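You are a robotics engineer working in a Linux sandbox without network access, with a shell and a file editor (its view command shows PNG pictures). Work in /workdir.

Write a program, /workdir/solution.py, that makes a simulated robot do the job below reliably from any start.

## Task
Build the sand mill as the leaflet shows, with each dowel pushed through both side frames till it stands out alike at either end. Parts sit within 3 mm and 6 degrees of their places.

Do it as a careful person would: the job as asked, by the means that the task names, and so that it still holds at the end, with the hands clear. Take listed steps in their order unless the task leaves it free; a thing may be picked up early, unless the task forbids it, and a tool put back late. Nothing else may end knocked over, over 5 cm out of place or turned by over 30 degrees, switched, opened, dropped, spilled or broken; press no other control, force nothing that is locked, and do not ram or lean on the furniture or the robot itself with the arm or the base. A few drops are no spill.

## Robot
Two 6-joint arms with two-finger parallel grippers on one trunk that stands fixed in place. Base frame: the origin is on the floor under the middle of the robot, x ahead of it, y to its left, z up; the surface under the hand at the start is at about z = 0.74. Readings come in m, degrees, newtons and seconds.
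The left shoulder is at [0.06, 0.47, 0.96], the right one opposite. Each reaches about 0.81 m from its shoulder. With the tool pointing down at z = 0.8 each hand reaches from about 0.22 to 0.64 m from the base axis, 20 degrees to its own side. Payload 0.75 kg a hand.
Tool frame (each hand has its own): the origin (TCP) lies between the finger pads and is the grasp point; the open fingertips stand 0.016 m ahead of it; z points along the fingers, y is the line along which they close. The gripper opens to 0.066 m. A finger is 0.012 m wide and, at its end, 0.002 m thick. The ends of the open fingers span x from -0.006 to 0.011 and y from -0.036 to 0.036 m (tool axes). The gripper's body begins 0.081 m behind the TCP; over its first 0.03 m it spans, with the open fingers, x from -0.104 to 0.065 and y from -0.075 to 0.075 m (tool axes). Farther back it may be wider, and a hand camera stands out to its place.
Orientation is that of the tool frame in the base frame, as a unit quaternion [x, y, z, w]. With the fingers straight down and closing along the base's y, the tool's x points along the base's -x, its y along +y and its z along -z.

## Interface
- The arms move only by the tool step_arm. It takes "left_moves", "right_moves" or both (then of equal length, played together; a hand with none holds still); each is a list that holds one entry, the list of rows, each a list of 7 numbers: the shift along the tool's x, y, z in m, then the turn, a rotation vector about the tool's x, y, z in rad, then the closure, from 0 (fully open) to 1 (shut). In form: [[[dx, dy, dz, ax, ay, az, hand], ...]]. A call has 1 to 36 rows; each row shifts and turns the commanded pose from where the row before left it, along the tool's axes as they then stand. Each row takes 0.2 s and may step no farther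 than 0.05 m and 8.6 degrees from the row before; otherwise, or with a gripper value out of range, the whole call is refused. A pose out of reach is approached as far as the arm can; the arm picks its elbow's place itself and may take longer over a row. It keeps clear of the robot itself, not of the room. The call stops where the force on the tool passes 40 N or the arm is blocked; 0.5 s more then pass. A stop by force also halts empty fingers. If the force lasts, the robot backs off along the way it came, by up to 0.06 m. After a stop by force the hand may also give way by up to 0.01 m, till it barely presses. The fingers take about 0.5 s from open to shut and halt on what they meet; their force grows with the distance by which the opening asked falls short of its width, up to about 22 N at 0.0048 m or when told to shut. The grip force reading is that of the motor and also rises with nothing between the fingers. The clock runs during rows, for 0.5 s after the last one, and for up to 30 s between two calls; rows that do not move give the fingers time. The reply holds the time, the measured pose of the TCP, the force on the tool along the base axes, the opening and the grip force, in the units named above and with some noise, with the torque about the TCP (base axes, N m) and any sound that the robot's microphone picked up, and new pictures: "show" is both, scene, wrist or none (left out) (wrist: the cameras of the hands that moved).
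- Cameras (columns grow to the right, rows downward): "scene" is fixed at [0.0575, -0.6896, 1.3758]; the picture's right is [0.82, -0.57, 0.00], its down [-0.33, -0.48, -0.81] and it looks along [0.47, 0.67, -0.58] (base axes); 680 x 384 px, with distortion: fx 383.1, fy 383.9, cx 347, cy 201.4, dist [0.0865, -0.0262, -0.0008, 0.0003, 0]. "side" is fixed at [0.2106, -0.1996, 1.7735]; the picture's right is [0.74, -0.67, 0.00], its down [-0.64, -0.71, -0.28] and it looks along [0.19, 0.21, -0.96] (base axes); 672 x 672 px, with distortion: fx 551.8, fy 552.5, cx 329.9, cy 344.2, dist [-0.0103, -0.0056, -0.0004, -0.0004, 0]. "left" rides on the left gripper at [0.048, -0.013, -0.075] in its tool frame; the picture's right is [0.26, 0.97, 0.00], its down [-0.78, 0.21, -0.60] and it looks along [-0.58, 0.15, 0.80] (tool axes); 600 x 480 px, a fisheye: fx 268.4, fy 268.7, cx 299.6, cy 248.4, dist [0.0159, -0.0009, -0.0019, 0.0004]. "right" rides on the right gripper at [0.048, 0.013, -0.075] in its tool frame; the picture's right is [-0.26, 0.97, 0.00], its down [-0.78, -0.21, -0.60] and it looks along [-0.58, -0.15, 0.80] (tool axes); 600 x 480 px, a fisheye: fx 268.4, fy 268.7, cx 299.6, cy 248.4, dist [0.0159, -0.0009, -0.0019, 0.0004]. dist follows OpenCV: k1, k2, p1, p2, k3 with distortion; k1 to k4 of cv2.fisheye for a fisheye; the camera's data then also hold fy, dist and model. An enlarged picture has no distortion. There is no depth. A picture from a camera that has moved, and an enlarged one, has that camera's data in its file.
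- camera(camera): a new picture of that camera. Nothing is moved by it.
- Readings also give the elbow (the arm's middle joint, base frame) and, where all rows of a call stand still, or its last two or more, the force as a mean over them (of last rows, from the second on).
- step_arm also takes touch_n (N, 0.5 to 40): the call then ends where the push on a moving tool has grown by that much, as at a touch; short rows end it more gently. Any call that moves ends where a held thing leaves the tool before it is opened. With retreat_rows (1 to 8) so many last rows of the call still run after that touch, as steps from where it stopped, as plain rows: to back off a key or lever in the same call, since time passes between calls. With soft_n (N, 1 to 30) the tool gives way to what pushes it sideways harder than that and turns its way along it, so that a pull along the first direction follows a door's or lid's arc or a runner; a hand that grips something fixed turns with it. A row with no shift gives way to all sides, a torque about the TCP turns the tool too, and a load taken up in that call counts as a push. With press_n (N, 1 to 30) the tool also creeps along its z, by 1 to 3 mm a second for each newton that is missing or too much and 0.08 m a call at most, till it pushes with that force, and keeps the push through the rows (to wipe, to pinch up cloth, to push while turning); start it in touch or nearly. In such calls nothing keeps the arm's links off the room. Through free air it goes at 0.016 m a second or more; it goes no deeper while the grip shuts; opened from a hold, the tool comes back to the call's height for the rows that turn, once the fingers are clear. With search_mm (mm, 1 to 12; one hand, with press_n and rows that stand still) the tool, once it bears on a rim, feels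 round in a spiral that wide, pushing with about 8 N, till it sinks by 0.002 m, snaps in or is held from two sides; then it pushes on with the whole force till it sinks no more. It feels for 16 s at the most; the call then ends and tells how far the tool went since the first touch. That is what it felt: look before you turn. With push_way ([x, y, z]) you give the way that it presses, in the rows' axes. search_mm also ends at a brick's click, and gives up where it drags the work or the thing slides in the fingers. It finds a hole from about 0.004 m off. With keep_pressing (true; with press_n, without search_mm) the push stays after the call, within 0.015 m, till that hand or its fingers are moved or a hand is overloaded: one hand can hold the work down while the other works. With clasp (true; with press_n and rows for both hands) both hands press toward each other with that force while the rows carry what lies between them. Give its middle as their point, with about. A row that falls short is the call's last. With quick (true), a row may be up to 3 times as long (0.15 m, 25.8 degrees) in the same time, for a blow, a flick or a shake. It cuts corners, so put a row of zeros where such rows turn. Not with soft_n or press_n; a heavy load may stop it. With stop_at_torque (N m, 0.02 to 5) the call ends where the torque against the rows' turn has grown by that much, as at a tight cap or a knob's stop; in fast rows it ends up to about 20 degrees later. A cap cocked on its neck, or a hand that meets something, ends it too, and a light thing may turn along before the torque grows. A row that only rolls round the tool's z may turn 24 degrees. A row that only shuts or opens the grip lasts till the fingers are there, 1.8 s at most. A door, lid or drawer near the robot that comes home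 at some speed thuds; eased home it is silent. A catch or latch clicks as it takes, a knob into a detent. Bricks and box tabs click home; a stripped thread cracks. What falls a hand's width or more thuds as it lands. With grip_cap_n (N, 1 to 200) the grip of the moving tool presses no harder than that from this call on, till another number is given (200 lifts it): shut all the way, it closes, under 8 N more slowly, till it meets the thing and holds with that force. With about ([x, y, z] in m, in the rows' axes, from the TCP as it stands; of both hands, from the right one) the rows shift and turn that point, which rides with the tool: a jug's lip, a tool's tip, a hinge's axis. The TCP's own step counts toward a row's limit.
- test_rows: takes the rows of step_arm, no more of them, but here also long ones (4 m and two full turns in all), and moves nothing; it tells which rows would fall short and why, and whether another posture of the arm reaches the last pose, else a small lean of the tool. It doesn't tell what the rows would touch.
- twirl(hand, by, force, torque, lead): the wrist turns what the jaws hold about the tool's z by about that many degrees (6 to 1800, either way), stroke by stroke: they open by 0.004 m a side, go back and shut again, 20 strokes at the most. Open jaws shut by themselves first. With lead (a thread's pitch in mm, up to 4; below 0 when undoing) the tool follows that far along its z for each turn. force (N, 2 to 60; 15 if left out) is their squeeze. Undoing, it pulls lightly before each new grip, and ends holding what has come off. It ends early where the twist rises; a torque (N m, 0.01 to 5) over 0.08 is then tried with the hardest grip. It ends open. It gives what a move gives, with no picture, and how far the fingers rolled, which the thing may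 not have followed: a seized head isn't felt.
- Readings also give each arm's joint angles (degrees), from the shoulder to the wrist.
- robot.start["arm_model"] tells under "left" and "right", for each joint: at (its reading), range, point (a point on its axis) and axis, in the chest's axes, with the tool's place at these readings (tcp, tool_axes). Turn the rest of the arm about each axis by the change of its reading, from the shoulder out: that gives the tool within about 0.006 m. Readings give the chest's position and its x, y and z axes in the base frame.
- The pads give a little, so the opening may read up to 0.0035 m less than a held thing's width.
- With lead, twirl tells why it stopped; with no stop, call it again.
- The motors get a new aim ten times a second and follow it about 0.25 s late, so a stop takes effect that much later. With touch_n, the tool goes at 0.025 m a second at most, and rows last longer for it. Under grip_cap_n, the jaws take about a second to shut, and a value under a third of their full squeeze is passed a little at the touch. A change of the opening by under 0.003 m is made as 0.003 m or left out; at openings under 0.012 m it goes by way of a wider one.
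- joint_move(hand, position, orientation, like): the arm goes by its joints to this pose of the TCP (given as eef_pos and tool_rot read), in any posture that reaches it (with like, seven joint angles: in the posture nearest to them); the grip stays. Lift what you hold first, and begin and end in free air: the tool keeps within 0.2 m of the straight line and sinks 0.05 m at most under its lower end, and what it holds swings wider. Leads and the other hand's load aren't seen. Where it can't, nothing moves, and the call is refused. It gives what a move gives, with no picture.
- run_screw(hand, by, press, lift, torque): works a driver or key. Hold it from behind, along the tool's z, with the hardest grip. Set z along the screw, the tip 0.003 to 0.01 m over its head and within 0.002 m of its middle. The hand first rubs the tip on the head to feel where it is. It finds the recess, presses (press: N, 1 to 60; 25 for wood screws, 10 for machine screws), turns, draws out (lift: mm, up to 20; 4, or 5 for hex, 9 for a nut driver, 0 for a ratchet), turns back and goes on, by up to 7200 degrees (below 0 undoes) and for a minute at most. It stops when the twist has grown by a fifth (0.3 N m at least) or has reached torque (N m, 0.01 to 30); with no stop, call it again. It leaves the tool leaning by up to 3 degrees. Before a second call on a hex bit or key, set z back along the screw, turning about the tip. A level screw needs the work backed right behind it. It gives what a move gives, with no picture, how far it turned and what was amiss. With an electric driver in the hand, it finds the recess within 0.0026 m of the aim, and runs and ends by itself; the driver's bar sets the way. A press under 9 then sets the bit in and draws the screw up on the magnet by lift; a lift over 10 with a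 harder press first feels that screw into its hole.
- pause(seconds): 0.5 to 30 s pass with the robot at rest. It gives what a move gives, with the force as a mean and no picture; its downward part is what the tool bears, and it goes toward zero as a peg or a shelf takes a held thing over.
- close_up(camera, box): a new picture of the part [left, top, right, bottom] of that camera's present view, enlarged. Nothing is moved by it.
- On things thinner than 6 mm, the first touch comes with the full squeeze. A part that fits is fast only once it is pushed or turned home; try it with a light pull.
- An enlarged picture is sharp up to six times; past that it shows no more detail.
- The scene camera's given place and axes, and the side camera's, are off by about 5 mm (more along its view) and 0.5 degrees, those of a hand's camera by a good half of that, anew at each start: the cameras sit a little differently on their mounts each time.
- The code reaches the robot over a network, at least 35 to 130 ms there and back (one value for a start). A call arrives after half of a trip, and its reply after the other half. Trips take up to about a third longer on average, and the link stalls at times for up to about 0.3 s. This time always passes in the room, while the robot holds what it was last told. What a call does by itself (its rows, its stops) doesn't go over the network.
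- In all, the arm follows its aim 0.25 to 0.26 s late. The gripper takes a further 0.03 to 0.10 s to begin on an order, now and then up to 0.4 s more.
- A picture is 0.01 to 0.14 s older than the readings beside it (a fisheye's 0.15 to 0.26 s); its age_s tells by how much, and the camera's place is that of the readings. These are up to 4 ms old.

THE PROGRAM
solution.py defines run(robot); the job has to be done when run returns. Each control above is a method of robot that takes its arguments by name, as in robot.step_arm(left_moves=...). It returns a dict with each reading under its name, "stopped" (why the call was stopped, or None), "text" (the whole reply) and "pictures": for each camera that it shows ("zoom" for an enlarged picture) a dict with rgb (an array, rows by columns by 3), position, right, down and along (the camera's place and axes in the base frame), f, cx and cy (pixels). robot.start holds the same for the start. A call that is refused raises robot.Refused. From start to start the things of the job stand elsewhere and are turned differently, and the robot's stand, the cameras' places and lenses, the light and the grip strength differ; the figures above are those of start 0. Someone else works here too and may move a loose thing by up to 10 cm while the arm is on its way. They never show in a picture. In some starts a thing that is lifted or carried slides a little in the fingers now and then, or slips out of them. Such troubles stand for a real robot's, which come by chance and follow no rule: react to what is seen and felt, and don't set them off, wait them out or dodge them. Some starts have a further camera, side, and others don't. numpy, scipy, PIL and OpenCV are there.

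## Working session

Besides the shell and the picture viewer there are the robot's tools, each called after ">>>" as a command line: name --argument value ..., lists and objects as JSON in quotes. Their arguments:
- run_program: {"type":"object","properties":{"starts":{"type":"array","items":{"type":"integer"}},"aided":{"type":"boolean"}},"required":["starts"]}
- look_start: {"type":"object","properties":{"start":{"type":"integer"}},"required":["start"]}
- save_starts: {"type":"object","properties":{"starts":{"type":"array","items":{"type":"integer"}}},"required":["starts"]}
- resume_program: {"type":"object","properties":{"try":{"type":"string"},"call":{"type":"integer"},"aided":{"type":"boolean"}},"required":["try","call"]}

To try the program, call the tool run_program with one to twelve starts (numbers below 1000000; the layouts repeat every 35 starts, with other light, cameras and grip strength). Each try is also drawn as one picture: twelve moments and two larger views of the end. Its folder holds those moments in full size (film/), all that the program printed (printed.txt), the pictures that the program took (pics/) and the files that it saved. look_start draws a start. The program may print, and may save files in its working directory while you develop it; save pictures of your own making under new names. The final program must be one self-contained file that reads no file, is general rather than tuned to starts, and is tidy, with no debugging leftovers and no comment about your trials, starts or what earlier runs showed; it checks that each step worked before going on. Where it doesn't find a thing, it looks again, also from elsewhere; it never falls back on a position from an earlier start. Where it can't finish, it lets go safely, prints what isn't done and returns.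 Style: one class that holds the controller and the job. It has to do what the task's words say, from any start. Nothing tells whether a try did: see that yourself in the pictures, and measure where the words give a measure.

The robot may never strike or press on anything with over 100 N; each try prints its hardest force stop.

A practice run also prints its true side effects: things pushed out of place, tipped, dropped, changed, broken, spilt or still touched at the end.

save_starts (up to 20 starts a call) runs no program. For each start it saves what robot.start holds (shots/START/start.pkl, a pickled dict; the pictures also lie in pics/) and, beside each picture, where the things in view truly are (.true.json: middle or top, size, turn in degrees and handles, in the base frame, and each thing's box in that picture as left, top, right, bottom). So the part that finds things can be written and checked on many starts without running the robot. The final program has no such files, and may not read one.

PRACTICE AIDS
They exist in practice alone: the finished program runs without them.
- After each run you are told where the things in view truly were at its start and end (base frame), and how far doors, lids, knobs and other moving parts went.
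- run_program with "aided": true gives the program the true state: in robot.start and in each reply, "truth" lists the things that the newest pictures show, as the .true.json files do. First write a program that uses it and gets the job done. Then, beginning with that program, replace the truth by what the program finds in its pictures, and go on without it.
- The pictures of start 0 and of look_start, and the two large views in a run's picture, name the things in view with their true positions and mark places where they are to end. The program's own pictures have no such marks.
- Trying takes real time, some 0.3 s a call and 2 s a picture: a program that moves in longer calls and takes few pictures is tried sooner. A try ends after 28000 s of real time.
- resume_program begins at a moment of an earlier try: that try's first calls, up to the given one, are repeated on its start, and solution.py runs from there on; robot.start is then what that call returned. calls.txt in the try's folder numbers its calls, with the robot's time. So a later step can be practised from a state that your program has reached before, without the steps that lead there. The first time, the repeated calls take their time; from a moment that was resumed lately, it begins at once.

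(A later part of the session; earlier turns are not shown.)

```bash
cd /workdir && cat src/c_vision.py src/c_vision2.py
```

```text
# ---------------------------------------------------------------- pictures

# Each material's colour beside the table's, as log(red / green), log(blue / green) and log(brightness);
# then the direction in which its saturation varies, and the deviations along it, across it and in brightness.
COLOURS = np.float32([
    [0.00, 0.00, -0.05, 0, 0.03, 0.03, 0.25],
    [-0.62, -0.13, -0.27, 0, 0.16, 0.04, 0.22],
    [0.25, -0.38, -0.15, -58, 0.10, 0.04, 0.33],
    [0.29, -0.30, -0.95, -52, 0.16, 0.07, 0.38],
    [-0.18, 0.43, -0.53, -50, 0.12, 0.06, 0.22],
    [0.29, -1.25, -0.35, -86, 0.55, 0.05, 0.32],
    [1.08, -0.07, -0.80, 0, 0.42, 0.06, 0.36],
    [0.66, -0.72, -0.50, -68, 0.45, 0.09, 0.45],
    [-0.62, -0.62, -0.80, 45, 0.36, 0.10, 0.50],
    [0.12, -0.14, -0.05, -50, 0.05, 0.03, 0.30],
    [0.34, -0.49, -0.28, -60, 0.09, 0.04, 0.38],
    [0.30, -0.38, -0.80, -55, 0.15, 0.05, 0.60]])
WHITENING = np.float32(spin(2, -COLOURS[:, 3] * DEG) / COLOURS[:, 4:, None])


def tones(rgb):
    """The three colour measures of each pixel."""
    level = np.log(cv2.GaussianBlur(rgb.astype(np.float32), (0, 0), 0.6) + 10)
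    return cv2.transform(level, np.float32([[1, -1, 0], [0, -1, 1], [0.3, 0.5, 0.2]]))


def likeness(tone, material):
    """From 0 to 1: how well these colours suit the material (one for all, or one each)."""
    off = tone - COLOURS[material, :3]
    off = np.einsum("ijk,ik->ij", WHITENING[material], off) if np.ndim(material) else off @ WHITENING[material].T
    return 1 / (1 + np.einsum("...i,...i", off, off) / 8) ** 2


def project(picture, points):
    """Pixels of points that are given in the camera's axes."""
    x, y, z = np.moveaxis(points, -1, 0)
    k = picture.get("dist")
    if picture.get("model") == "fisheye":
        side = np.maximum(np.hypot(x, y), 1e-9)
        angle = np.arctan2(side, z)
        scale = angle * np.polyval([*k[::-1], 1], angle ** 2) / side
        x, y = x * scale, y * scale
    else:
        x, y = x / np.maximum(z, 1e-3), y / np.maximum(z, 1e-3)
        if k is not None:
            r2 = np.minimum(x * x + y * y, 2)
            scale = np.polyval([k[4], k[1], k[0], 1], r2)
            x, y = (x * scale + 2 * k[2] * x * y + k[3] * (r2 + 2 * x * x),
                    y * scale + 2 * k[3] * x * y + k[2] * (r2 + 2 * y * y))
    return np.stack([x * picture["f"] + picture["cx"], y * picture.get("fy", picture["f"]) + picture["cy"]], -1)


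def rays(picture, pixels):
    """Unit directions, in the camera's axes, through these pixels."""
    flat = (np.asarray(pixels, float) - [picture["cx"], picture["cy"]]) / [picture["f"], picture.get("fy", picture["f"])]
    k = picture.get("dist")
    if picture.get("model") == "fisheye":
        angle = seen = np.linalg.norm(flat, axis=-1, keepdims=True)
        for _ in range(3):
            angle = seen / np.polyval([*k[::-1], 1], angle ** 2)
        return np.concatenate([unit(flat) * np.sin(angle), np.cos(angle)], -1)
    true = flat
    for _ in range(0 if k is None else 4):
        true = flat / np.polyval([k[4], k[1], k[0], 1], (true ** 2).sum(-1, keepdims=True))
    return unit(np.concatenate([true, np.ones_like(true[..., :1])], -1))


def in_view(picture, points, border=4):
    pixels = project(picture, points)
    size = np.array(picture["rgb"].shape[1::-1])
    ahead = points[..., 2] > 0.49 * norm(points)
    return ahead & (pixels >= border).all(-1) & (pixels < size - border).all(-1)


def hidden(points, bodies):
    """Which points (camera's axes) lie behind one of the bodies: (solids, pose, margin)."""
    behind = np.zeros(len(points), bool)
    ways = unit(points)
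    for solids, T, margin in bodies:
        eye = -T[:3, 3] @ T[:3, :3]
        for body in solids:
            middle = apply(T, body["middle"])
            along = ways @ middle
            near = np.flatnonzero((middle @ middle - along ** 2 < (body["radius"] + max(margin, 0)) ** 2) & ~behind)
            if not len(near):
                continue
            normals = body["planes"][:, :3]
            rate = points[near] @ T[:3, :3] @ normals.T
            cross = (margin - body["planes"][:, 3] - normals @ eye) / np.where(rate == 0, 1e-12, rate)
            enter = np.where(rate < 0, cross, 0).max(1)
            leave = np.where(rate >= 0, cross, 1).min(1)
            behind[near] = enter < np.minimum(leave, 1)
    return behind


def refracted(edges, eye, pane):
    """Where a wheel's edges seem to be, for an eye that looks through one of its clear discs."""
    inner, thick, radius = pane
    edges = edges[(np.abs(edges[:, 1]) < inner + thick / 4) | (edges[:, 1] * (eye[1] - edges[:, 1]) > 0)]
    side, sight = np.sign(eye[1]), unit(eye - edges[:, :3])
    cosine, depth = np.maximum(side * sight[:, 1], 1e-6), inner - side * edges[:, 1]
    crossing = edges[:, :3] + sight * (depth / cosine)[:, None]
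    through = (norm(crossing[:, ::2]) < radius) & (depth > -thick / 4) & (abs(eye[1]) > inner)
    edges[:, 1] += through * side * thick * (1 - cosine / np.sqrt(1.25 + cosine ** 2))
    return edges


def apparent_edges(form, eye):
    """A part's edge samples for an eye (in the part's axes), with the outlines of its turned faces."""
    if "pane" in form:
        return refracted(form["edges"], eye, form["pane"])
    stand = form["stand"][:3, :3]
    eye = eye @ stand / MM
    rows = [form["edges"]]
    for r0, z0, r1, z1, material in form["cones"]:
        slope = (r1 - r0) / (z1 - z0)
        cosine = (r0 + slope * (eye[2] - z0)) / max(np.hypot(eye[0], eye[1]), 1e-6)
        for s in (1, -1) if abs(cosine) < 0.98 else ():
            out, across = spin(2, np.arctan2(eye[1], eye[0]) + s * np.arccos(cosine))[:, :2].T
            normal = unit(out - slope * Z)
            front, back = (stand @ (normal - 0.2 * s * across), 6 * r0 * MM, material), (
                stand @ (normal + 0.2 * s * across), 0, material)
            line = straight_edge(stand @ (r0 * out + z0 * Z), stand @ (r1 * out + z1 * Z), front, back, 2)
            line[:, :3] *= MM
            rows.append(line)
    return np.vstack(rows)


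def marks(picture, form, T, bodies, most=500):
    """The edge samples that a part at pose T (camera's axes) shows in a picture."""
    eye = -T[:3, 3] @ T[:3, :3]
    edges = apparent_edges(form, eye)
    sight = eye - edges[:, :3]
    faces = edges[:, 6:].reshape(-1, 2, 5)
    across = unit(np.cross(edges[:, 3:6], sight))
    facing = np.einsum("ijk,ik->ij", faces[..., :3], sight) > 0
    inward = unit(np.einsum("ijk,ijk->ij", faces[..., :3], faces[:, ::-1, :3])[..., None] * faces[..., :3]
                  - faces[:, ::-1, :3])
    reach = np.einsum("ijk,ik->ij", inward, across) * faces[..., 3]
    width = np.abs(reach) * facing * picture["f"] / np.linalg.norm(sight, axis=1)[:, None]
    points = apply(T, edges[:, :3])
    smooth = facing.all(1) & (np.einsum("ij,ij->i", faces[:, 0, :3], faces[:, 1, :3]) > 0.6) & form["turned"]
    keep = np.flatnonzero((width.max(1) > 2) & ~smooth & in_view(picture, points))
    keep = keep[~hidden(points[keep], [(form["solids"], T, -0.3 * MM), *bodies])]
    if len(keep) < 16:
        return None
    keep = keep[np.linspace(0, len(keep) - 1, min(most, len(keep))).astype(int)]
    edges, faces, points, width = edges[keep], faces[keep], points[keep], width[keep]
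    index, first = np.arange(len(keep)), width.argmax(1)
    pixel = project(picture, points)
    rate = np.stack([project(picture, points + 1e-5 * axis) - pixel for axis in T[:3, :3].T], -1) / 1e-5
    along = unit(np.einsum("ijk,ik->ij", rate, edges[:, 3:6]))
    normal = np.c_[along[:, 1], -along[:, 0]]
    push = np.einsum("ij,ijk->ik", normal, rate)
    away = -np.sign(np.einsum("ij,ij->i", push, inward[keep, first]))[:, None]
    push, other = push * away, width[index, 1 - first]
    return {"point": edges[:, :3], "pixel": pixel, "normal": normal * away,
            "rate": np.c_[push, np.cross(edges[:, :3], push)],
            "inner": faces[index, first, 4].astype(int),
            "outer": np.where(other > 3, faces[index, 1 - first, 4], -1).astype(int),
            "weight": np.where((other > 0.5) & (other < 2.5), 0.4, 1.0)}


def edge_scores(picture, seen, reach):
    """Across each edge sample, pixel by pixel: how much it looks like that edge, and the exact offset."""
    normal = seen["normal"]
    steps = np.arange(-reach - 3, reach + 4)[None, :, None]
    line = seen["pixel"][:, None] + steps * normal[:, None]
    tone = sum(cv2.remap(picture["tone"], (line + k * (normal[:, ::-1] * [1, -1])[:, None]).astype(np.float32),
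                         None, cv2.INTER_LINEAR, borderMode=cv2.BORDER_REPLICATE) for k in (-1.5, 0, 1.5)) / 3
    level = np.exp(tone @ np.float32([[0.7, -0.3, -0.3], [-0.2, -0.2, 0.8], [1, 1, 1]]))
    change = np.linalg.norm(level[:, 2:] - level[:, :-2], axis=2)
    before, here, after = change[:, 1:-3], change[:, 2:-2], change[:, 3:-1]
    peak = (here >= before) & (here > after)
    offset = np.arange(-reach, reach + 1) + peak * (after - before) / np.maximum(2 * (2 * here - before - after), 1e-6)
    row, at = np.nonzero(peak & (here > 0.02))
    inner = likeness((tone[row, at + 1] + tone[row, at]) / 2, seen["inner"][row])
    outside = (tone[row, at + 5] + tone[row, at + 6]) / 2
    outer = np.where(seen["outer"][row] >= 0, likeness(outside, seen["outer"][row]), 0.6)
    contrast = (here[row, at] / np.linalg.norm(level[row, at + 3], axis=1)) ** 2
    score = np.zeros(here.shape, np.float32)
    score[row, at] = contrast / (contrast + 0.06 ** 2) * np.minimum(2 * inner, 1) * np.minimum(0.15 + 1.7 * outer, 1)
    return score, offset


def soften(score, width):
    """Lets each peak reach sideways, falling off over about that many pixels."""
    soft = score.copy()
    for k in range(1, min(int(2 * width) + 1, score.shape[1])):
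        fall = np.float32(np.exp(-0.5 * (k / width) ** 2))
        np.maximum(soft[:, k:], score[:, :-k] * fall, out=soft[:, k:])
        np.maximum(soft[:, :-k], score[:, k:] * fall, out=soft[:, :-k])
    return soft


def best_step(seen, score, root, dice):
    """The small motion, drawn from the spread root @ root.T, that lays most samples on edges."""
    reach = score.shape[1] // 2
    rate = (seen["rate"] @ root).astype(np.float32)
    rows = np.arange(len(rate)) * score.shape[1]
    leverage = np.einsum("ij,ji->i", rate, np.linalg.solve(rate.T @ rate + 30 * np.eye(6), rate.T))
    weight = np.minimum(1 + leverage / leverage.mean(), 8)
    mean, scatter = np.zeros(6), 1.3 * np.eye(6)
    for count in (900, 400, 300, 300):
        tries = mean + dice.standard_normal((count, 6)) @ scatter.T
        tries[0] = mean
        width = np.clip(0.2 * np.linalg.norm(rate @ scatter, axis=1).mean(), 1.0, 6.0)
        at = np.clip(np.rint(tries.astype(np.float32) @ rate.T) + reach, 0, 2 * reach).astype(np.int32)
        merit = soften(score, width).ravel()[at + rows] @ (weight / weight.sum()) - 0.002 * (tries ** 2).sum(1)
        elite = tries[np.argsort(-merit)[:16]]
        mean = elite[0]
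        scatter = np.linalg.cholesky(0.5 * np.cov(elite.T) + 0.04 * scatter @ scatter.T)
    return root @ mean


def fit(picture, form, T, doubt, bodies=(), seed=0, rounds=3):
    """Lays a part onto a picture, from a guess T (camera's axes) with covariance doubt (part's axes).

    Gives the pose, its squared distance from the guess in deviations, the share of edge samples that were found
    (of all, and of those that fix the worst-found direction), their number and middle, and what they alone say
    about a small motion from that pose (information matrix and vector).
    Blur may shift all edges outward or inward alike; that shift is fitted too."""
    dice = np.random.default_rng(seed)
    guess, prior = T, np.linalg.inv(doubt)
    root = np.linalg.cholesky(doubt)
    for turn in range(rounds):
        seen = marks(picture, form, T, bodies, 250 if turn < rounds - 1 else 600)
        if seen is None:
            return None
        sway = np.linalg.norm(seen["rate"] @ root, axis=1)
        reach = int(np.clip(3 * np.percentile(sway, 80) + 3, 5, 110))
        score, offset = edge_scores(picture, seen, reach)
        step = best_step(seen, score, root, dice) if reach > 6 else np.zeros(6)
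        rate, index, drift, bias = seen["rate"], np.arange(len(score)), log(inv(guess) @ T), 0.0
        for width in (2.5, 1.8, 1.3, 1.0, 0.8, 0.7):
            miss = offset - bias - (rate @ step)[:, None]
            pull = score * np.exp(-0.5 * np.minimum((miss / width) ** 2, 50))
            at = pull.argmax(1)
            weight = pull[index, at] * seen["weight"]
            weight = weight / (0.5 ** 2 * max(1, weight.sum() / 40))
            common = weight / (weight.sum() + 1 / 0.3 ** 2)
            weighted = (rate - common @ rate).T * weight
            matrix, vector = weighted @ rate, weighted @ offset[index, at]
            step = np.linalg.solve(matrix + prior, vector - prior @ drift)
            bias = common @ (offset[index, at] - rate @ step)
        T = T @ exp(step)
        root = np.linalg.cholesky(np.linalg.inv(prior + matrix * 0.003 * 20 ** turn))
    found = score[index, at] * (np.abs(offset[index, at] - bias - rate @ step) < 1.2)
    drift = log(inv(guess) @ T)
    hoped, got = ((rate.T * w * seen["weight"]) @ rate + np.linalg.inv(spread(0.7, 1.5)) for w in (1, found))
    return {"pose": T, "surprise": drift @ prior @ drift, "share": np.average(found, weights=seen["weight"]),
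            "weakest": np.linalg.eigvals(np.linalg.solve(hoped, got)).real.min(), "count": len(found),
            "middle": seen["point"].mean(0), "matrix": matrix, "vector": vector - matrix @ step, "jolted": False}


def refit(picture, form, T, doubt, jolt, bodies):
    """Like fit; where the result is poor, it looks farther afield and takes what is clearly better."""
    def merit(found):
        return found["share"] + 0.5 * found["weakest"] - min(found["surprise"], 60) / 150

    near = fit(picture, form, T, doubt, bodies)
    if near is None or (near["share"] > 0.6 and near["weakest"] > 0.35 and near["surprise"] < 25):
        return near
    far = max(filter(None, (fit(picture, form, T, doubt + jolt, bodies, seed) for seed in range(3))), key=merit, default=near)
    margin = 0.06 + 1.2 / np.sqrt(min(near["count"], far["count"])) * (near["surprise"] < 25)
    return dict(far, jolted=True) if far["share"] > 0.5 and merit(far) > merit(near) + margin else near


def table_tone(picture, tone, camera):
    """The commonest colour among the pixels that look onto the table, the dark gripper aside."""
    grid = np.stack(np.meshgrid(np.linspace(0.27, 0.65, 60), np.linspace(-0.5, 0.5, 120), TABLE_TOP), -1).reshape(-1, 3)
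    points = apply(inv(camera), grid)
    column, row = project(picture, points[in_view(picture, points)]).T.astype(int)
    samples = tone[row, column]
    samples = samples[samples[:, 2] > np.percentile(samples[:, 2], 90) - 0.6]
    some = samples[::max(1, len(samples) // 200)]
    close = norm((samples - some[:, None]) / [0.04, 0.04, 0.15]) < 1
    return samples[close[close.sum(1).argmax()]].mean(0)


# ---------------------------------------------------------------- finding things

def lying(materials, *ways):
    """Poses on the table, each given as height, tilt about x, and how far either way its turn about z matters."""
    return [(shift(z=height) @ about(0, tilt), turn, materials) for height, tilt, turn in ways]


# In the order in which they are searched for. The first of each thing's poses is the one that it is laid out in.
WOODS = [WOOD, BROWN, BEECH, END_GRAIN]
RESTING = {
    "base": lying([TEAL], (18, 0, 90)), "prop": lying([BLUE], (0, 0, 90)), "rack": lying(WOODS, (0, 0, 90)),
    "hopper": lying([ORANGE], (0, 0, 0), (44, 180, 0), (17, 70, 180)),
    "sieve": lying([GREEN], (0, 0, 0), (21, 180, 0), (27, 90, 180)),
    "yellow": lying([YELLOW], (28, 0, 90), (20, 90, 0)), "red": lying([RED], (28, 0, 90), (20, 90, 0)),
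    "rest": lying(WOODS, (0, 0, 90)), "cradle": lying(WOODS, (0, 0, 90)),
    "leaflet": lying(list(range(1, len(COLOURS))), (10, 0, 30)),
    "tray": lying([WHITE], (0, 0, 90), (27, 180, 90), (19, 90, 180)),
    "deck": lying([BLUE], (12, 0, 180), (0, 0, 180)) + lying(WOODS, (6, 180, 180)),
    "frame": lying(WOODS, (18, 0, 180), (3, 90, 180), (3, -90, 180)),
    "dowel": lying(WOODS, (15, 0, 90), (5, 0, 90))}
# Holders are known by what they hold: its kind and the poses that it may have there.
LOADS = {"rack": [("frame", shift(0, y, 18) @ about(2, [0, 180])) for y in (-27, 27)],
         "rest": [("dowel", shift([x], 0, 15)) for x in (-66, -22, 22, 66)],
         "prop": [("deck", shift([0], 0, 12) @ about(2, [0, 180]))]}
# What a thing's colours leave open.
VARIANTS = {"leaflet": shift(y=[-90, -60, -30, 0, 30, 60, 90]), **dict.fromkeys(WHEELS, about(1, [0, 15, 30]))}
NAMES = {"frame": ["frame 1", "frame 2"], "dowel": ["dowel 1", "dowel 2", "dowel 3", "dowel 4"]}
GROUND = np.stack(np.meshgrid(np.arange(0.1, 1.0, 0.008), np.arange(-0.8, 0.8, 0.008), TABLE_TOP, indexing="ij"), -1)[:, :, 0]
# The left hand's views of the table: x and y of the point looked at, the tool's tilt and its distance.
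OVERVIEWS = ((345, 60, 5, 315), (640, 80, 36, 440), (640, 380, 36, 440), (345, 420, 5, 315))


def support(found):
    """How much a fit speaks for the part being there."""
    return np.sqrt(found["count"]) * (found["share"] - 0.5) if found else 0.0


def look_up(picture, image, points, otherwise):
    """The image's values at points that are given in the camera's axes."""
    seen = in_view(picture, points)
    column, row = np.moveaxis(project(picture, points) * seen[..., None] + 0.5, -1, 0).astype(int)
    return np.where(seen, image[row, column], otherwise)


def suits(picture, materials):
    """An image of how well each pixel suits these materials, and no other better."""
    if "alike" not in picture:
        picture["alike"] = np.array([likeness(picture["tone"], material) for material in range(len(COLOURS))])
        picture["odds"] = picture["alike"] / COLOURS[:, 4:].prod(1)[:, None, None] ** 0.7
    lead = picture["odds"][materials].max(0) / picture["odds"].max(0)
    return np.minimum(2 * picture["alike"][materials].max(0), 1) * lead


def bare_table(picture, camera):
    """The cells of the ground that a picture shows to be one piece of bare table."""
    bare = np.uint8(look_up(picture, suits(picture, [TABLE]), apply(inv(camera), GROUND), 0) > 0.6)
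    labels = cv2.connectedComponents(cv2.morphologyEx(bare, cv2.MORPH_OPEN, np.ones((3, 3), np.uint8)))[1]
    sizes = np.bincount(labels.ravel(), minlength=2)[1:]
    return np.isin(labels, 1 + np.flatnonzero(sizes > sizes.max() / 4))


def within(hull, points, margin=0.0):
    return (points[..., :2] @ hull[:, :2].T + hull[:, 2] < -margin).all(-1)


def coarse(picture, test):
    """An image of the pixels whose rays (camera's axes) pass a test, and of their neighbours."""
    rows, columns = picture["rgb"].shape[:2]
    grid = np.stack(np.meshgrid(np.arange(2, columns, 4), np.arange(2, rows, 4)), -1)
    mask = test(rays(picture, grid).reshape(-1, 3)).reshape(grid.shape[:2])
    return cv2.resize(cv2.dilate(np.uint8(mask), np.ones((2, 2), np.uint8)), (columns, rows)) > 0


def covered(picture, bodies):
    return coarse(picture, lambda ways: hidden(2 * ways, bodies))


def at_height(eyes, ways, height):
    """Where rays come down to that height over the table."""
    return eyes + ways * ((TABLE_TOP + height - eyes[..., 2]) / np.minimum(ways[:, 2], -0.01))[:, None]


def off_table(picture, hull):
    eye = picture["eye"]
    return coarse(picture, lambda ways: ~within(hull, at_height(eye[:3, 3], ways @ eye[:3, :3].T, 0)))


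def probes(shapes, dice):
    """Points inside these shapes, and points on the table around them."""
    bodies = [apply(T, body["corners"]) for form, T in shapes for body in form["solids"]]
    areas = np.array([ConvexHull(corners).area for corners in bodies])
    inside = np.array([dice.dirichlet(np.full(len(bodies[k]), 3 / len(bodies[k]))) @ bodies[k]
                       for k in dice.choice(len(bodies), 120, p=areas / areas.sum())])
    corners = np.vstack(bodies)
    rim = corners[ConvexHull(corners[:, :2]).vertices] * [1, 1, 0]
    rim = np.vstack([rim, rim[:1]])
    lengths = np.r_[0, np.cumsum(norm(np.diff(rim, axis=0)))]
    rim = resample(rim, lengths, np.linspace(0, lengths[-1], 40, endpoint=False))
    around = rim + 0.009 * unit(np.cross(np.roll(rim, -1, 0) - np.roll(rim, 1, 0), Z))
    return inside, dice.permutation(around)


def sightings(views, shapes, turn, hull, boxes, dice):
    """Poses on the table, with their merit: the shapes cover their colour, with table all around, and lie in no box."""
    inside, around = map(np.float32, probes(shapes, dice))

    def poses(tries):
        return pose(tries * [1, 1, 0] + TABLE_TOP * Z, spin(2, tries[..., 2]))

    def merit(tries, step):
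        total, seen, world = 0, 0.5, np.float32(poses(tries))
        for view in views:
            T = np.float32(inv(view["eye"])) @ world
            colour = look_up(view, view["colour"], apply(T, inside[::step]), 0)
            total += colour.mean(-1) + look_up(view, view["table"], apply(T, around[::step]), 0).mean(-1)
            seen += (colour != 0).mean(-1)
        return total / seen - (box_gaps(apply(world, inside[::2 * step]), boxes) < 0).mean(-1)

    ways = [rays(view, np.argwhere(view["colour"] > 0.2)[:, ::-1]) @ view["eye"][:3, :3].T for view in views]
    eyes = np.repeat([view["eye"][:3, 3] for view in views], list(map(len, ways)), 0)
    some = dice.integers(max(len(eyes), 1), size=50000 * bool(len(eyes)))
    eyes, ways, points = eyes[some], np.vstack(ways)[some], inside[dice.integers(len(inside), size=len(some))]
    turns = dice.uniform(-turn, turn, len(some)) * DEG
    tries = np.c_[(at_height(eyes, ways, points[:, 2]) - (spin(2, turns) @ points[..., None])[..., 0])[:, :2], turns]
    tries = tries[within(hull, tries)][:4000]
    if not len(tries):
        return []
    radius = norm(around - around.mean(0)).mean()

    def distinct(tries, merits, apart, count):
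        kept = []
        for k in np.argsort(-merits):
            if len(kept) < count and all(norm((tries[k] - tries[kept]) * [1, 1, radius]) > apart * radius):
                kept.append(k)
        return kept

    best = tries[distinct(tries, merit(tries, 4), 0.7, 12)]
    for scatter in (0.25, 0.15, 0.08, 0.04, 0.02):
        tries = best[:, None] + dice.normal(0, scatter, (len(best), 50, 3)) * [radius, radius, turn > 0]
        tries[:, 0] = best
        merits = merit(tries, 1)
        best = np.take_along_axis(tries, np.argsort(-merits)[:, :4, None], 1).mean(1)
    merits = merits.max(1)
    say('   merits',np.round(np.sort(merits)[::-1],2))
    return [(merits[k], poses(best[k])) for k in distinct(best, merits, 0.3, 8) if merits[k] > max(0.08, merits.max() / 2)]
```

```bash
cd /workdir && cat src/d_arm.py src/d_holds.py src/e_core.py
```

```text
# ---------------------------------------------------------------- the arms

HANDS = ("left", "right")
OTHER = {"left": "right", "right": "left"}
SIDE = {"left": 1, "right": -1}
JOINT_SIGNS = {"left": np.array([-1, 1, 1, -1, 1, -1]), "right": np.ones(6)}
# The range that is used: inside the stops, and clear of a straight elbow and a straight wrist.
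JOINT_LOW = np.array([-170, -99, 22, -170, 15, -170]) * DEG
JOINT_HIGH = np.array([170, 66, 170, 170, 121, 170]) * DEG
UPPER_ARM, FOREARM, HAND = np.array([0.05955, 0, 0.3]), 0.3, 0.1997
FULL_OPENING = 66
COMPLIANCE = np.array([0.2, 0.165, 0.143, 0.5, 0.5, 0.5]) * DEG


def chain(q):
    """Each joint's axes, the elbow, the wrist and the tool's pose, all seen from the shoulder."""
    turns = [spin(2, q[..., 0])]
    for joint, axis in enumerate((1, 1, 2, 1, 2), 1):
        turns.append(turns[-1] @ spin(axis, q[..., joint]))
    elbow = turns[1] @ UPPER_ARM
    wrist = elbow + FOREARM * turns[2][..., 2]
    return turns, elbow, wrist, pose(wrist + HAND * turns[5][..., 2], turns[5])


def forward(q):
    return chain(q)[3]


def jacobian(q):
    """How the tool moves, in its own axes, with each joint."""
    turns, elbow, wrist, T = chain(q)
    axes = np.array([turn[:, axis] for turn, axis in zip(turns, (2, 1, 1, 2, 1, 2))])
    levers = T[:3, 3] - np.array([0 * elbow, 0 * elbow, elbow, wrist, wrist, wrist])
    return np.c_[np.cross(axes, levers) @ T[:3, :3], axes @ T[:3, :3]].T


def backward(T):
    """The posture for a pose of the tool; not a number where the arm is too short."""
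    wrist = T[..., :3, 3] - HAND * T[..., :3, 2]
    upper, kink = norm(UPPER_ARM), np.arctan2(UPPER_ARM[0], UPPER_ARM[2])
    cosine = (norm(wrist) ** 2 - upper ** 2 - FOREARM ** 2) / (2 * upper * FOREARM)
    bend = np.arccos(np.where(np.abs(cosine) < 1, cosine, np.nan))
    waist = np.arctan2(wrist[..., 1], wrist[..., 0])
    shoulder = (np.arctan2(norm(wrist[..., :2]), wrist[..., 2]) - kink
                - np.arctan2(FOREARM * np.sin(bend), upper + FOREARM * np.cos(bend)))
    M = spin(1, -shoulder - bend - kink) @ spin(2, -waist) @ T[..., :3, :3]
    return np.stack([waist, shoulder, bend + kink, np.arctan2(M[..., 1, 2], M[..., 0, 2]),
                     np.arccos(np.clip(M[..., 2, 2], -1, 1)), np.arctan2(M[..., 2, 1], -M[..., 2, 0])], -1)


def strain(q):
    """A cost that grows toward the ends of the joints' range; infinite beyond them."""
    room = np.nan_to_num(np.minimum(q - JOINT_LOW, JOINT_HIGH - q), nan=-1)
    near = np.maximum(1 - room / (np.array([20, 12, 25, 25, 20, 25]) * DEG), 0)
    return np.where(room.min(-1) < 0, np.inf, (near ** 2).sum(-1))


def aims_for(q, way):
    """The poses to ask for, so that the soft joints, which sag and stick, come to these postures going that way."""
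    turns, elbow, wrist, T = chain(q)
    weights = ((elbow / 2, 7.8, 2), ((elbow + wrist) / 2, 6.9, 4), (0.55 * wrist + 0.45 * T[..., :3, 3], 7.8, 6))
    torque = np.zeros(q.shape)
    for joint, (axis, pivot) in enumerate(((1, 0), (1, elbow), (2, wrist), (1, wrist)), 1):
        for place, weight, joints in weights:
            if joint < joints:
                torque[..., joint] -= weight * np.cross(turns[joint][..., axis], place - pivot)[..., 2]
    friction = (np.abs(torque) * [0, 0.118, 0.11, 0, 0, 0] + [0.16, 0.03, 0.03, 0.13, 0.2, 0.12]) * DEG
    return forward(q - torque * COMPLIANCE + way * friction)


def finger_section(depth):
    """Across a finger, that many millimetres behind its tip: x from and to, y from and to."""
    half, middle = np.interp(depth, (0, 66, 74), (5.5, 27.5, 19)), np.interp(depth, (0, 66), (3.5, 0.5))
    return middle - half, middle + half, 0.1 * min(depth, 66), np.interp(depth, (0, 49, 66), (2, 23.6, 25.5))


def finger_balls():
    balls = []
    for depth in (1.5, 5, 10, 16, 24, 34, 46, 60, 76):
        x0, x1, y0, y1 = finger_section(depth)
        radius = (y1 - y0) / 2
        count = 1 + int(np.ceil((x1 - x0 - 2 * radius) / (radius + 4)))
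        balls += [(x, y0 + radius, 16 - depth, radius) for x in np.linspace(x0 + radius, x1 - radius, count)]
    return np.array(balls)


def finger_shape(sign):
    depths = (0, 20, 49, 66, 88)
    return shape([], [np.vstack([block(*finger_section(d), 16 - d, 16 - d) for d in ends]) * [1, sign, 1]
                      for ends in zip(depths, depths[1:])])


def palm_shape(sign):
    return shape([], [block(-20, 20, -75, 75, -100, -73), block(47, 66, -10 - 13 * sign, 10 - 13 * sign, -95, -75),
                      block(-104, -55, -21, 21, -133, -90), block(-55, 0, -15, 15, -135, -105),
                      block(-30, 30, -32, 32, -220, -100)])


FINGER_BALLS = finger_balls()
FINGERS = {sign: finger_shape(sign) for sign in (1, -1)}
PALMS = {hand: palm_shape(SIDE[hand]) for hand in HANDS}
LINK = shape([], [block(-30, 45, -35, 35, -20, 300)])
FURNITURE = shape([], [block(100, 1100, -900, 900, 700, 740), block(-200, 172, -620, 620, 770, 835),
                       block(-40, 140, 380, 560, 835, 1000), block(-40, 140, -560, -380, 835, 1000)])
SITE = shape([], [block(-132, 132, -86, 86, -18, 170)])
UNKNOWN = shape([], [block(200, 1100, -900, 900, 500, 740)])


def hand_balls(hand, opening):
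    """Balls (x, y, z, radius; tool axes, metres) that fill the gripper, opened that many millimetres."""
    finger = FINGER_BALLS + [0, opening / 2, 0, 0]
    palm = [(x, y, -87, 16) for x in (-7, 7) for y in np.linspace(-62, 62, 7)]
    palm += [(x, y, z, 14) for x in (-91, -68) for y in (-9, 9) for z in (-103, -120)]
    palm += [(56, -13 * SIDE[hand], -85, 16), (33, 0, -88, 9), (-40, 0, -122, 17)]
    palm += [(0, 0, z, 36) for z in (-128, -165, -200)]
    return np.vstack([finger, finger * [1, -1, 1, 1], palm]) * MM


def box_gaps(points, boxes):
    """The distance of each point from the nearest of the boxes (negative inside)."""
    poses, sizes = boxes
    flat = points.reshape(-1, 3).astype(np.float32)
    low, high = flat.min(0), flat.max(0)
    reach = (np.abs(poses[:, :3, :3]) @ sizes[:, :3, None])[..., 0] + 0.08
    near = ((poses[:, :3, 3] + reach > low) & (poses[:, :3, 3] - reach < high)).all(1)
    gaps = np.full(len(flat), 0.08, np.float32)
    for back, (a, b, c, radius) in zip(inv(poses[near]).astype(np.float32), sizes[near].astype(np.float32)):
        x, y, z = np.abs(back[:3, :3] @ flat.T + back[:3, 3:])
        x, y, z = x - (a - radius), y - (b - radius), z - c
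        side = np.hypot(np.maximum(x, 0), np.maximum(y, 0)) + np.minimum(np.maximum(x, y), 0) - radius
        np.minimum(gaps, np.hypot(np.maximum(side, 0), np.maximum(z, 0)) + np.minimum(np.maximum(side, z), 0), gaps)
    return gaps.reshape(points.shape[:-1])


def boxes_of(shapes):
    return np.concatenate([T @ form["boxes"] for form, T in shapes]), np.concatenate([form["sizes"] for form, _ in shapes])


def hand_shapes(hand, tool, opening):
    return [*((FINGERS[s], tool @ shift(y=s * opening / 2)) for s in (1, -1)), (PALMS[hand], tool)]


def pace(path, speed=1.0):
    """The running length of a path of postures, in rows at that share of the full speed."""
    T = forward(path)
    steps = np.maximum(norm(np.diff(T[:, :3, 3], axis=0)) / 0.036, np.abs(np.diff(path, axis=0)).max(1) / (8 * DEG))
    steps = np.maximum(steps, norm(log(inv(T[:-1]) @ T[1:])[:, 3:]) / (7 * DEG))
    return np.r_[0, np.cumsum(steps)] / speed


def resample(path, lengths, at):
    return np.stack([np.interp(at, lengths, joint) for joint in path.T], -1)


def between(a, b, count):
    return a + np.linspace(0, 1, count)[:, None] * (b - a)


def straight(A, B, count):
    """Poses along the straight line from A to B."""
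    share = np.linspace(0, 1, count)[:, None]
    turn = Rotation.from_rotvec(share * log(inv(A) @ B)[3:]).as_matrix()
    return pose(A[:3, 3] + share * (B - A)[:3, 3], A[:3, :3] @ turn)


def pointing(azimuth, tilt, roll):
    """The tool leaning from straight down toward an azimuth; at roll 0 its camera is on the upper side."""
    return about(2, azimuth) @ about(1, -np.asarray(tilt)) @ about(0, 180) @ about(2, roll)


def backing(tool, line):
    """The vector along that line which leads back from the tool."""
    return line * -np.sign(tool[..., :3, 2] @ line)[..., None]


# ---------------------------------------------------------------- ways to hold the parts

ALL_ROUND = range(-165, 181, 15)
SLACK = 14


def pinches(points, closing, way, width, bite, tilts, cost=0.0, rolls=(0, 180)):
    """Holds that close along an axis on one of these points. The fingers come along the given way, or
    tilted about that axis, and their tips reach past the point by the bite."""
    axes = pose(turn=np.column_stack([np.cross(closing, way), closing, way]))
    pad = np.array([3.5, 0, 16 - bite])
    return [(shift(*point) @ axes @ about(1, tilt) @ about(2, roll) @ shift(*-pad), width, pad * MM, cost)
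            for point in points for tilt in tilts for roll in rolls]


def hold_set(kind, holds, axis=None, flip=None):
    """Keeps the holds in which the hand is clear of the part. A round part has an axis; flip is an axis
    about which half a turn leaves the part as it was."""
    own = boxes_of([(SHAPES[kind], np.eye(4))])
    kept = []
    for hold in holds:
        balls = hand_balls("left", min(hold[1] + SLACK, FULL_OPENING))
        if (box_gaps(apply(hold[0], balls[:, :3]), own) - balls[:, 3]).min() > 1.5 * MM:
            kept.append(hold)
    return dict(zip(("tool", "width", "pad", "cost"), map(np.array, zip(*kept))), axis=axis, flip=flip)


def symmetries(kind, step=10):
    holds = HOLDS[kind]
    turns = np.eye(4)[None] if holds["axis"] is None else about(holds["axis"], np.arange(0, 360, step))
    return turns if holds["flip"] is None else np.concatenate([turns, turns @ about(holds["flip"], 180)])


def wheel_holds(kind):
    return hold_set(kind, pinches([(0, 0, 22)], Y, -Z, 38, 6, [0], rolls=[0])
                    + pinches([(0, -16, 0)], X, Y, 56, 8, (0, 20, 40), 1), axis=1, flip=2)


def cup_holds(kind, height, bite):
    return hold_set(kind, pinches([(0, 0, height)], X, -Z, 54, bite, range(0, 181, 15)), axis=2)


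# The dowel's first hold is the one that it is pushed in with: at its very end, the camera facing its tip.
HOLDS = {
    "base": hold_set("base", pinches([(0, 37.8, -5)], Y, -Z, 36.4, 4, range(-45, 46, 15))
                     + pinches([(-25, 37.8, -5), (25, 37.8, -5)], Y, -Z, 36.4, 4, range(-45, 46, 15), 1.5)
                     + pinches([(78.3, 0, -5)], X, -Z, 47.4, 4, range(-45, 46, 15), 1.5), flip=2),
    "tray": hold_set("tray", pinches([(0, 0, 21)], Y, -Z, 38, 5, range(-60, 61, 15))
                     + pinches([(-32, 0, 21), (32, 0, 21)], Y, -Z, 38, 5, range(-60, 61, 30), 1)
                     + pinches([(52.7, 0, 23)], X, -Z, 2.6, 5, range(-45, 46, 15), 2)
                     + pinches([(-32, 0, 8), (32, 0, 8)], Y, Z, 38, 5, (-30, 0, 30), 1)
                     + pinches([(-32, 16, 13.5), (32, 16, 13.5)], Z, -Y, 27, 5, (-30, 0, 30), 1), flip=2),
    "frame": hold_set("frame", pinches([(-10, 0, 96)], Y, -Z, 6, 8, range(-30, 46, 15))
                      + pinches([(-42, 0, 96), (10, 0, 58)], Y, -Z, 6, 8, range(-30, 46, 15), 1)
                      + pinches([(-74, 0, 120), (74, 0, 120), (-74, 0, 60), (74, 0, 60)], Y, -Z, 6, 8, range(-90, 91, 45), 2)
                      + [hold for way in (Y, -Y) for hold in pinches([(5, 0, 51.5)], Z, way, 31, 1.5, (-20, 0, 20), 1)
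                         + pinches([(74, 0, 90)], X, way, 32, 1.5, (-20, 0, 20), 2)]),
    "deck": hold_set("deck", pinches([(0, 0, 3)], Y, -Z, 54, 6, range(-45, 46, 15))
                     + pinches([(-25, 0, 3), (25, 0, 3)], Y, -Z, 54, 6, range(-45, 46, 15), 1)
                     + pinches([(-14, 22, 3), (-14, -22, 3)], Y, -Z, 10.5, 4, (-20, 0, 20), 2)
                     + [hold for way in (Z, -Z) for hold in
                        pinches([(-28, 0, 3), (0, 0, 3), (28, 0, 3)], Y, way, 54, 1.5, (0,), 2)]),
    "dowel": hold_set("dowel", pinches([(0, -40.5, 0)], X, -Z, 10, 6.5, [57], rolls=[0])
                      + pinches([(0, 12, 0)], X, -Z, 10, 5, range(-30, 31, 15), 0.3)
                      + pinches([(0, 40, 0)], X, -Z, 10, 5, range(-30, 31, 15), 0.6)
                      + pinches([(0, 25, 0)], X, -Z, 10, 3, range(-30, 31, 15), 1), axis=1, flip=2),
    "yellow": wheel_holds("yellow"), "red": wheel_holds("red"),
    "hopper": cup_holds("hopper", 36, 6), "sieve": cup_holds("sieve", 14, 4)}
# The pose of the tool whose shut fingertips touch the middle of a dowel's end.
FINGERTIP = shift(y=-48) @ pose(turn=HOLDS["dowel"]["tool"][0, :3, :3]) @ shift(-8, 0, -16)


# ---------------------------------------------------------------- the controller and the job

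MODEL_ERROR = spread(0.15, 0.12)
CLEARANCE, LIFT = 22 * MM, 30 * MM
EVIDENCE = 0.6


class Setback(Exception):
    """A step didn't go as planned. The message may be followed by the name of a part that has to be looked for."""


class SandMill:
    def __init__(self, robot):
        self.robot = robot
        self.dice = np.random.default_rng(0)
        self.parent, self.local, self.block, self.kind = {}, {}, {}, {}
        self.cover = np.zeros((0, 0))
        self.q, self.opening, self.offsets = {}, {}, {}
        self.aim, self.closure, self.resting = {}, {}, {}
        self.shoulder, self.table_tone, self.lens = {}, {}, {}
        self.hold, self.grip_cap = {}, dict.fromkeys(HANDS, 200)
        self.frames, self.dowels, self.fitted = [], [], {}
        self.holder, self.first_side, self.reserved = None, 1, []
        self.table, self.unknown = ConvexHull(GROUND.reshape(-1, 3)[:, :2]).equations, 190
        start = robot.start
        for hand in HANDS:
            picture = start["pictures"][hand]
            axes = Rotation.from_matrix(np.array([picture[k] for k in ("right", "down", "along")]).T).as_matrix()
            shoulder = np.add(start["chest position"], start["arm_model"][hand]["point"][1])
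            self.shoulder[hand], self.offsets[hand], self.lens[hand] = shoulder, np.zeros(6), picture
            self.add(hand + " stand", None, pose(shoulder), spread(4, 0.4))
            self.add(hand + " arm", hand + " stand", np.eye(4), np.diag(([0.5, 0.5, 0.5, 2, 1.5, 2] * np.array(DEG)) ** 2))
            self.add(hand, hand + " arm", np.eye(4), spread(0.35, 0.1))
            self.q[hand] = self.posture(start, hand)
            mount = inv(pose(shoulder) @ forward(self.q[hand])) @ pose(picture["position"], axes)
            self.add(hand + " camera", hand, mount, spread((2.5, 2.5, 3.5), 0.35))
            self.aim[hand], self.closure[hand], self.resting[hand] = None, 0.0, self.q[hand]
        self.take(start)

    # ------------------------------------------------------------ what is known
    # Stands, arms, hands, cameras and parts form a tree of poses. Each has six numbers in the filter:
    # a small motion in its own axes or, for an arm, the errors of its six joints.

    def add(self, name, parent, T, doubt, kind=None):
        if name not in self.block:
            self.block[name] = slice(len(self.cover), len(self.cover) + 6)
            self.cover = np.pad(self.cover, (0, 6))
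        block = self.block[name]
        self.cover[block], self.cover[:, block] = 0, 0
        self.cover[block, block] = doubt
        self.parent[name], self.local[name] = parent, T
        if kind:
            self.kind[name] = kind

    def place(self, name):
        return np.eye(4) if name is None else self.place(self.parent[name]) @ self.local[name]

    def rates(self, name, seen_from=None):
        """How the pose of one thing, seen from another, changes with the numbers in the filter."""
        if name is None:
            return np.zeros((6, len(self.cover)))
        rates = adjoint(inv(self.local[name])) @ self.rates(self.parent[name])
        rates[:, self.block[name]] = jacobian(self.q[name[:-4]]) if name.endswith(" arm") else np.eye(6)
        if seen_from:
            rates -= adjoint(inv(self.place(name)) @ self.place(seen_from)) @ self.rates(seen_from)
        return rates

    def doubt(self, name, seen_from=None):
        rates = self.rates(name, seen_from)
        return rates @ self.cover @ rates.T

    def loosen(self, name, doubt):
        self.cover[self.block[name], self.block[name]] += doubt

    def learn(self, rates, matrix, vector):
        """Takes in a measurement, given as an information matrix and vector."""
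        across = self.cover @ rates.T
        gain = across @ np.linalg.inv(np.eye(len(rates)) + matrix @ rates @ across)
        self.cover = self.cover - gain @ matrix @ across.T
        self.cover = (self.cover + self.cover.T) / 2
        change = gain @ vector
        for name, block in self.block.items():
            if name.endswith(" arm"):
                self.offsets[name[:-4]] += change[block]
                self.local[name] = forward(self.q[name[:-4]] + self.offsets[name[:-4]])
            else:
                self.local[name] = self.local[name] @ exp(change[block])

    def attach(self, name, parent):
        """From now on the part moves with that parent."""
        change = np.eye(len(self.cover))
        change[self.block[name]] = self.rates(name, parent)
        self.local[name], self.parent[name] = inv(self.place(parent)) @ self.place(name), parent
        self.cover = change @ self.cover @ change.T

    def held(self, hand):
        return next((name for name in self.kind if self.parent[name] == hand), None)

    def carried_by(self, name, carrier):
        return name is not None and (name == carrier or self.carried_by(self.parent[name], carrier))

    def posture(self, reply, hand):
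        """The joint angles, made finer with the reading of the tool's pose."""
        q = np.delete(reply[hand + "_joint angles"], 2) * JOINT_SIGNS[hand] * DEG
        read = pose(reply[hand + "_eef_pos"] - self.shoulder[hand],
                    Rotation.from_quat(reply[hand + "_tool_rot"]).as_matrix())
        rates = jacobian(q)
        weighted = rates.T @ np.linalg.inv(spread(0.1, 0.04))
        return q + np.linalg.solve(weighted @ rates + np.eye(6) / (0.035 * DEG) ** 2,
                                   weighted @ log(inv(forward(q)) @ read))

    def take(self, reply):
        """Takes in the readings. What is left of an arm's error fades as the arm moves on."""
        self.reply = reply
        for hand in HANDS:
            q, block = self.posture(reply, hand), self.block[hand]
            keep = np.exp(-np.abs(q - self.q[hand]).sum() / 0.8)
            self.cover[block] *= keep
            self.cover[:, block] *= keep
            self.loosen(hand, (1 - keep ** 2) * spread(0.35, 0.1) + spread(0.05, 0.015))
            self.local[hand] = exp(keep * log(self.local[hand]))
            self.local[hand + " arm"] = forward(q + self.offsets[hand])
            self.q[hand], self.opening[hand] = q, reply[hand + "_opening"] / MM

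    def joints(self, hand, T):
        """The joint readings at which the tool truly has that pose."""
        return backward(inv(self.place(hand + " stand")) @ T @ inv(self.local[hand])) - self.offsets[hand]

    def tool(self, hand, q):
        return self.place(hand + " stand") @ forward(q + self.offsets[hand]) @ self.local[hand]

    # ------------------------------------------------------------ moving the arms

    def anchor(self, hand):
        """Sets the commanded pose anew where it isn't known, at the place where the arm is."""
        aim = aims_for(self.q[hand], 0)
        self.take(self.robot.joint_move(hand=hand, position=(aim[:3, 3] + self.shoulder[hand]).tolist(),
                                        orientation=Rotation.from_matrix(aim[:3, :3]).as_quat().tolist()))
        self.aim[hand], self.resting[hand] = aim, self.q[hand]

    def send(self, aims, **options):
        """Plays poses for one or both hands. An arm that has none is asked to stay where it is;
        if it creeps away from there, its commanded pose must lie farther that way."""
        count = max(len(poses) for poses in aims.values())
        moves = {}
        for hand in HANDS:
            if hand not in aims and self.resting[hand] is not None:
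                creep = log(inv(forward(self.resting[hand])) @ forward(self.q[hand]))
                if options or self.aim[hand] is None or norm(creep[:3]) < 0.7 * MM:
                    continue
                self.aim[hand] = self.aim[hand] @ exp(creep * 1.5 * MM / norm(creep[:3]))
                say('   creep',hand,creep[:3]/MM)
            if self.aim[hand] is None:
                self.anchor(hand)
            poses = aims[hand] if hand in aims else aims_for(self.q[hand][None], 0)
            poses = np.concatenate([self.aim[hand][None], poses, np.repeat(poses[-1:], count - len(poses), 0)])
            moves[hand + "_moves"] = [np.c_[log(inv(poses[:-1]) @ poses[1:]), [self.closure[hand]] * count].tolist()]
            self.aim[hand], self.resting[hand] = poses[-1], None if hand in aims else self.q[hand]
        self.take(self.robot.step_arm(**moves, **options))
        if self.reply["stopped"]:
            self.aim = dict.fromkeys(HANDS)
            self.resting = dict(self.q)
            raise Setback(f"the arm stopped: {self.reply['stopped']}")

    def follow(self, hand, path, speed=1.0, free=True):
        """Runs from the present posture along a path of postures, starting and ending softly.
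        Where the tool comes to rest in free air tells how far off the commanded pose is."""
        path = np.vstack([self.q[hand], path])
        lengths = pace(path, speed)
        if lengths[-1] > 30:
            path = resample(path, lengths, np.linspace(0, lengths[-1], 81))
            self.follow(hand, path[1:41], speed, free)
            return self.follow(hand, path[41:], speed, free)
        ramp = 1 + int(np.ceil(min(2.5, np.sqrt(lengths[-1]))))
        rate = np.convolve(np.ones(int(np.ceil(lengths[-1] + 1e-6))), np.ones(ramp))
        rows = resample(path, lengths, np.r_[0, np.cumsum(rate)] / rate.sum() * lengths[-1])
        way = np.clip(np.diff(rows, axis=0) * (rate.sum() / rate)[:, None] / (0.08 * DEG), -1, 1)
        self.send({hand: aims_for(rows[1:], way)[[*range(len(way)), -1]]})
        miss = log(inv(forward(path[-1])) @ forward(self.q[hand]))
        if free and (norm(miss[:3]) > 8 * MM or norm(miss[3:]) > 3 * DEG):
            self.aim[hand] = None
            raise Setback(f"the {hand} arm fell short")
        if free:
            limit = np.repeat([2 * MM, 0.4 * DEG], 3)
            self.aim[hand] = self.aim[hand] @ exp(0.4 * np.clip(miss, -limit, limit))

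    def line(self, hand, T, speed=1.0, free=True):
        path = self.joints(hand, straight(self.place(hand), T, 12))
        if not np.isfinite(path).all() or np.abs(np.diff(path, axis=0)).max() > 25 * DEG:
            raise Setback("a straight move leads out of reach")
        self.follow(hand, path[1:], speed, free)

    def trim(self, hand, T, mm=1.2, speed=0.3):
        """A short move through free air, repeated while the tool comes to rest farther off than that."""
        for _ in range(4):
            if norm((self.place(hand) - T)[:3, 3]) > mm * MM or norm(log(inv(T) @ self.place(hand))[3:]) > mm * DEG:
                self.line(hand, T, speed)

    def set_opening(self, hand, opening, rows=2):
        """Stands still with the fingers that many millimetres apart (None: as they are)."""
        if opening is not None:
            self.closure[hand] = float(np.clip(1 - opening / FULL_OPENING, 0, 1))
        self.send({hand: np.repeat(aims_for(self.q[hand][None], 0), rows, 0)})
        self.resting[hand] = self.q[hand]

    def play(self, paths):
        """Runs one or both hands through a few poses that lie close together, one a row."""
        aims = {}
        for hand, tools in paths.items():
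            q = np.vstack([self.q[hand], self.joints(hand, tools)])
            if not np.abs(np.diff(q, axis=0)).max() < 6 * DEG:
                raise Setback("a small move leads out of reach")
            aims[hand] = aims_for(q[1:], np.clip(np.diff(q, axis=0) / (0.05 * DEG), -1, 1))[[*range(len(tools)), -1]]
        self.send(aims)

    def limit_grip(self, hand, newtons):
        """Held lightly, a part can turn between the pads and follow the hole that it is pushed into."""
        if self.grip_cap[hand] == newtons:
            return
        if self.resting[OTHER[hand]] is None:
            self.set_opening(OTHER[hand], None, 1)
        self.send({hand: np.repeat(aims_for(self.q[hand][None], 0), 2, 0)}, grip_cap_n=newtons)
        self.resting[hand], self.grip_cap[hand] = self.q[hand], newtons

    def press(self, hand, force):
        """Leans on what the tool touches with that force (base axes), and eases off again."""
        q = self.q[hand]
        lean = COMPLIANCE * (jacobian(q)[:3].T @ (force @ self.place(hand)[:3, :3]))
        share = np.array([0.2, 0.4, 0.6, 0.8, 1, 1, 1])[:, None]
        self.send({hand: aims_for(q + share * lean, np.clip(lean / (0.3 * DEG), -1, 1))})
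        self.set_opening(hand, None)
```

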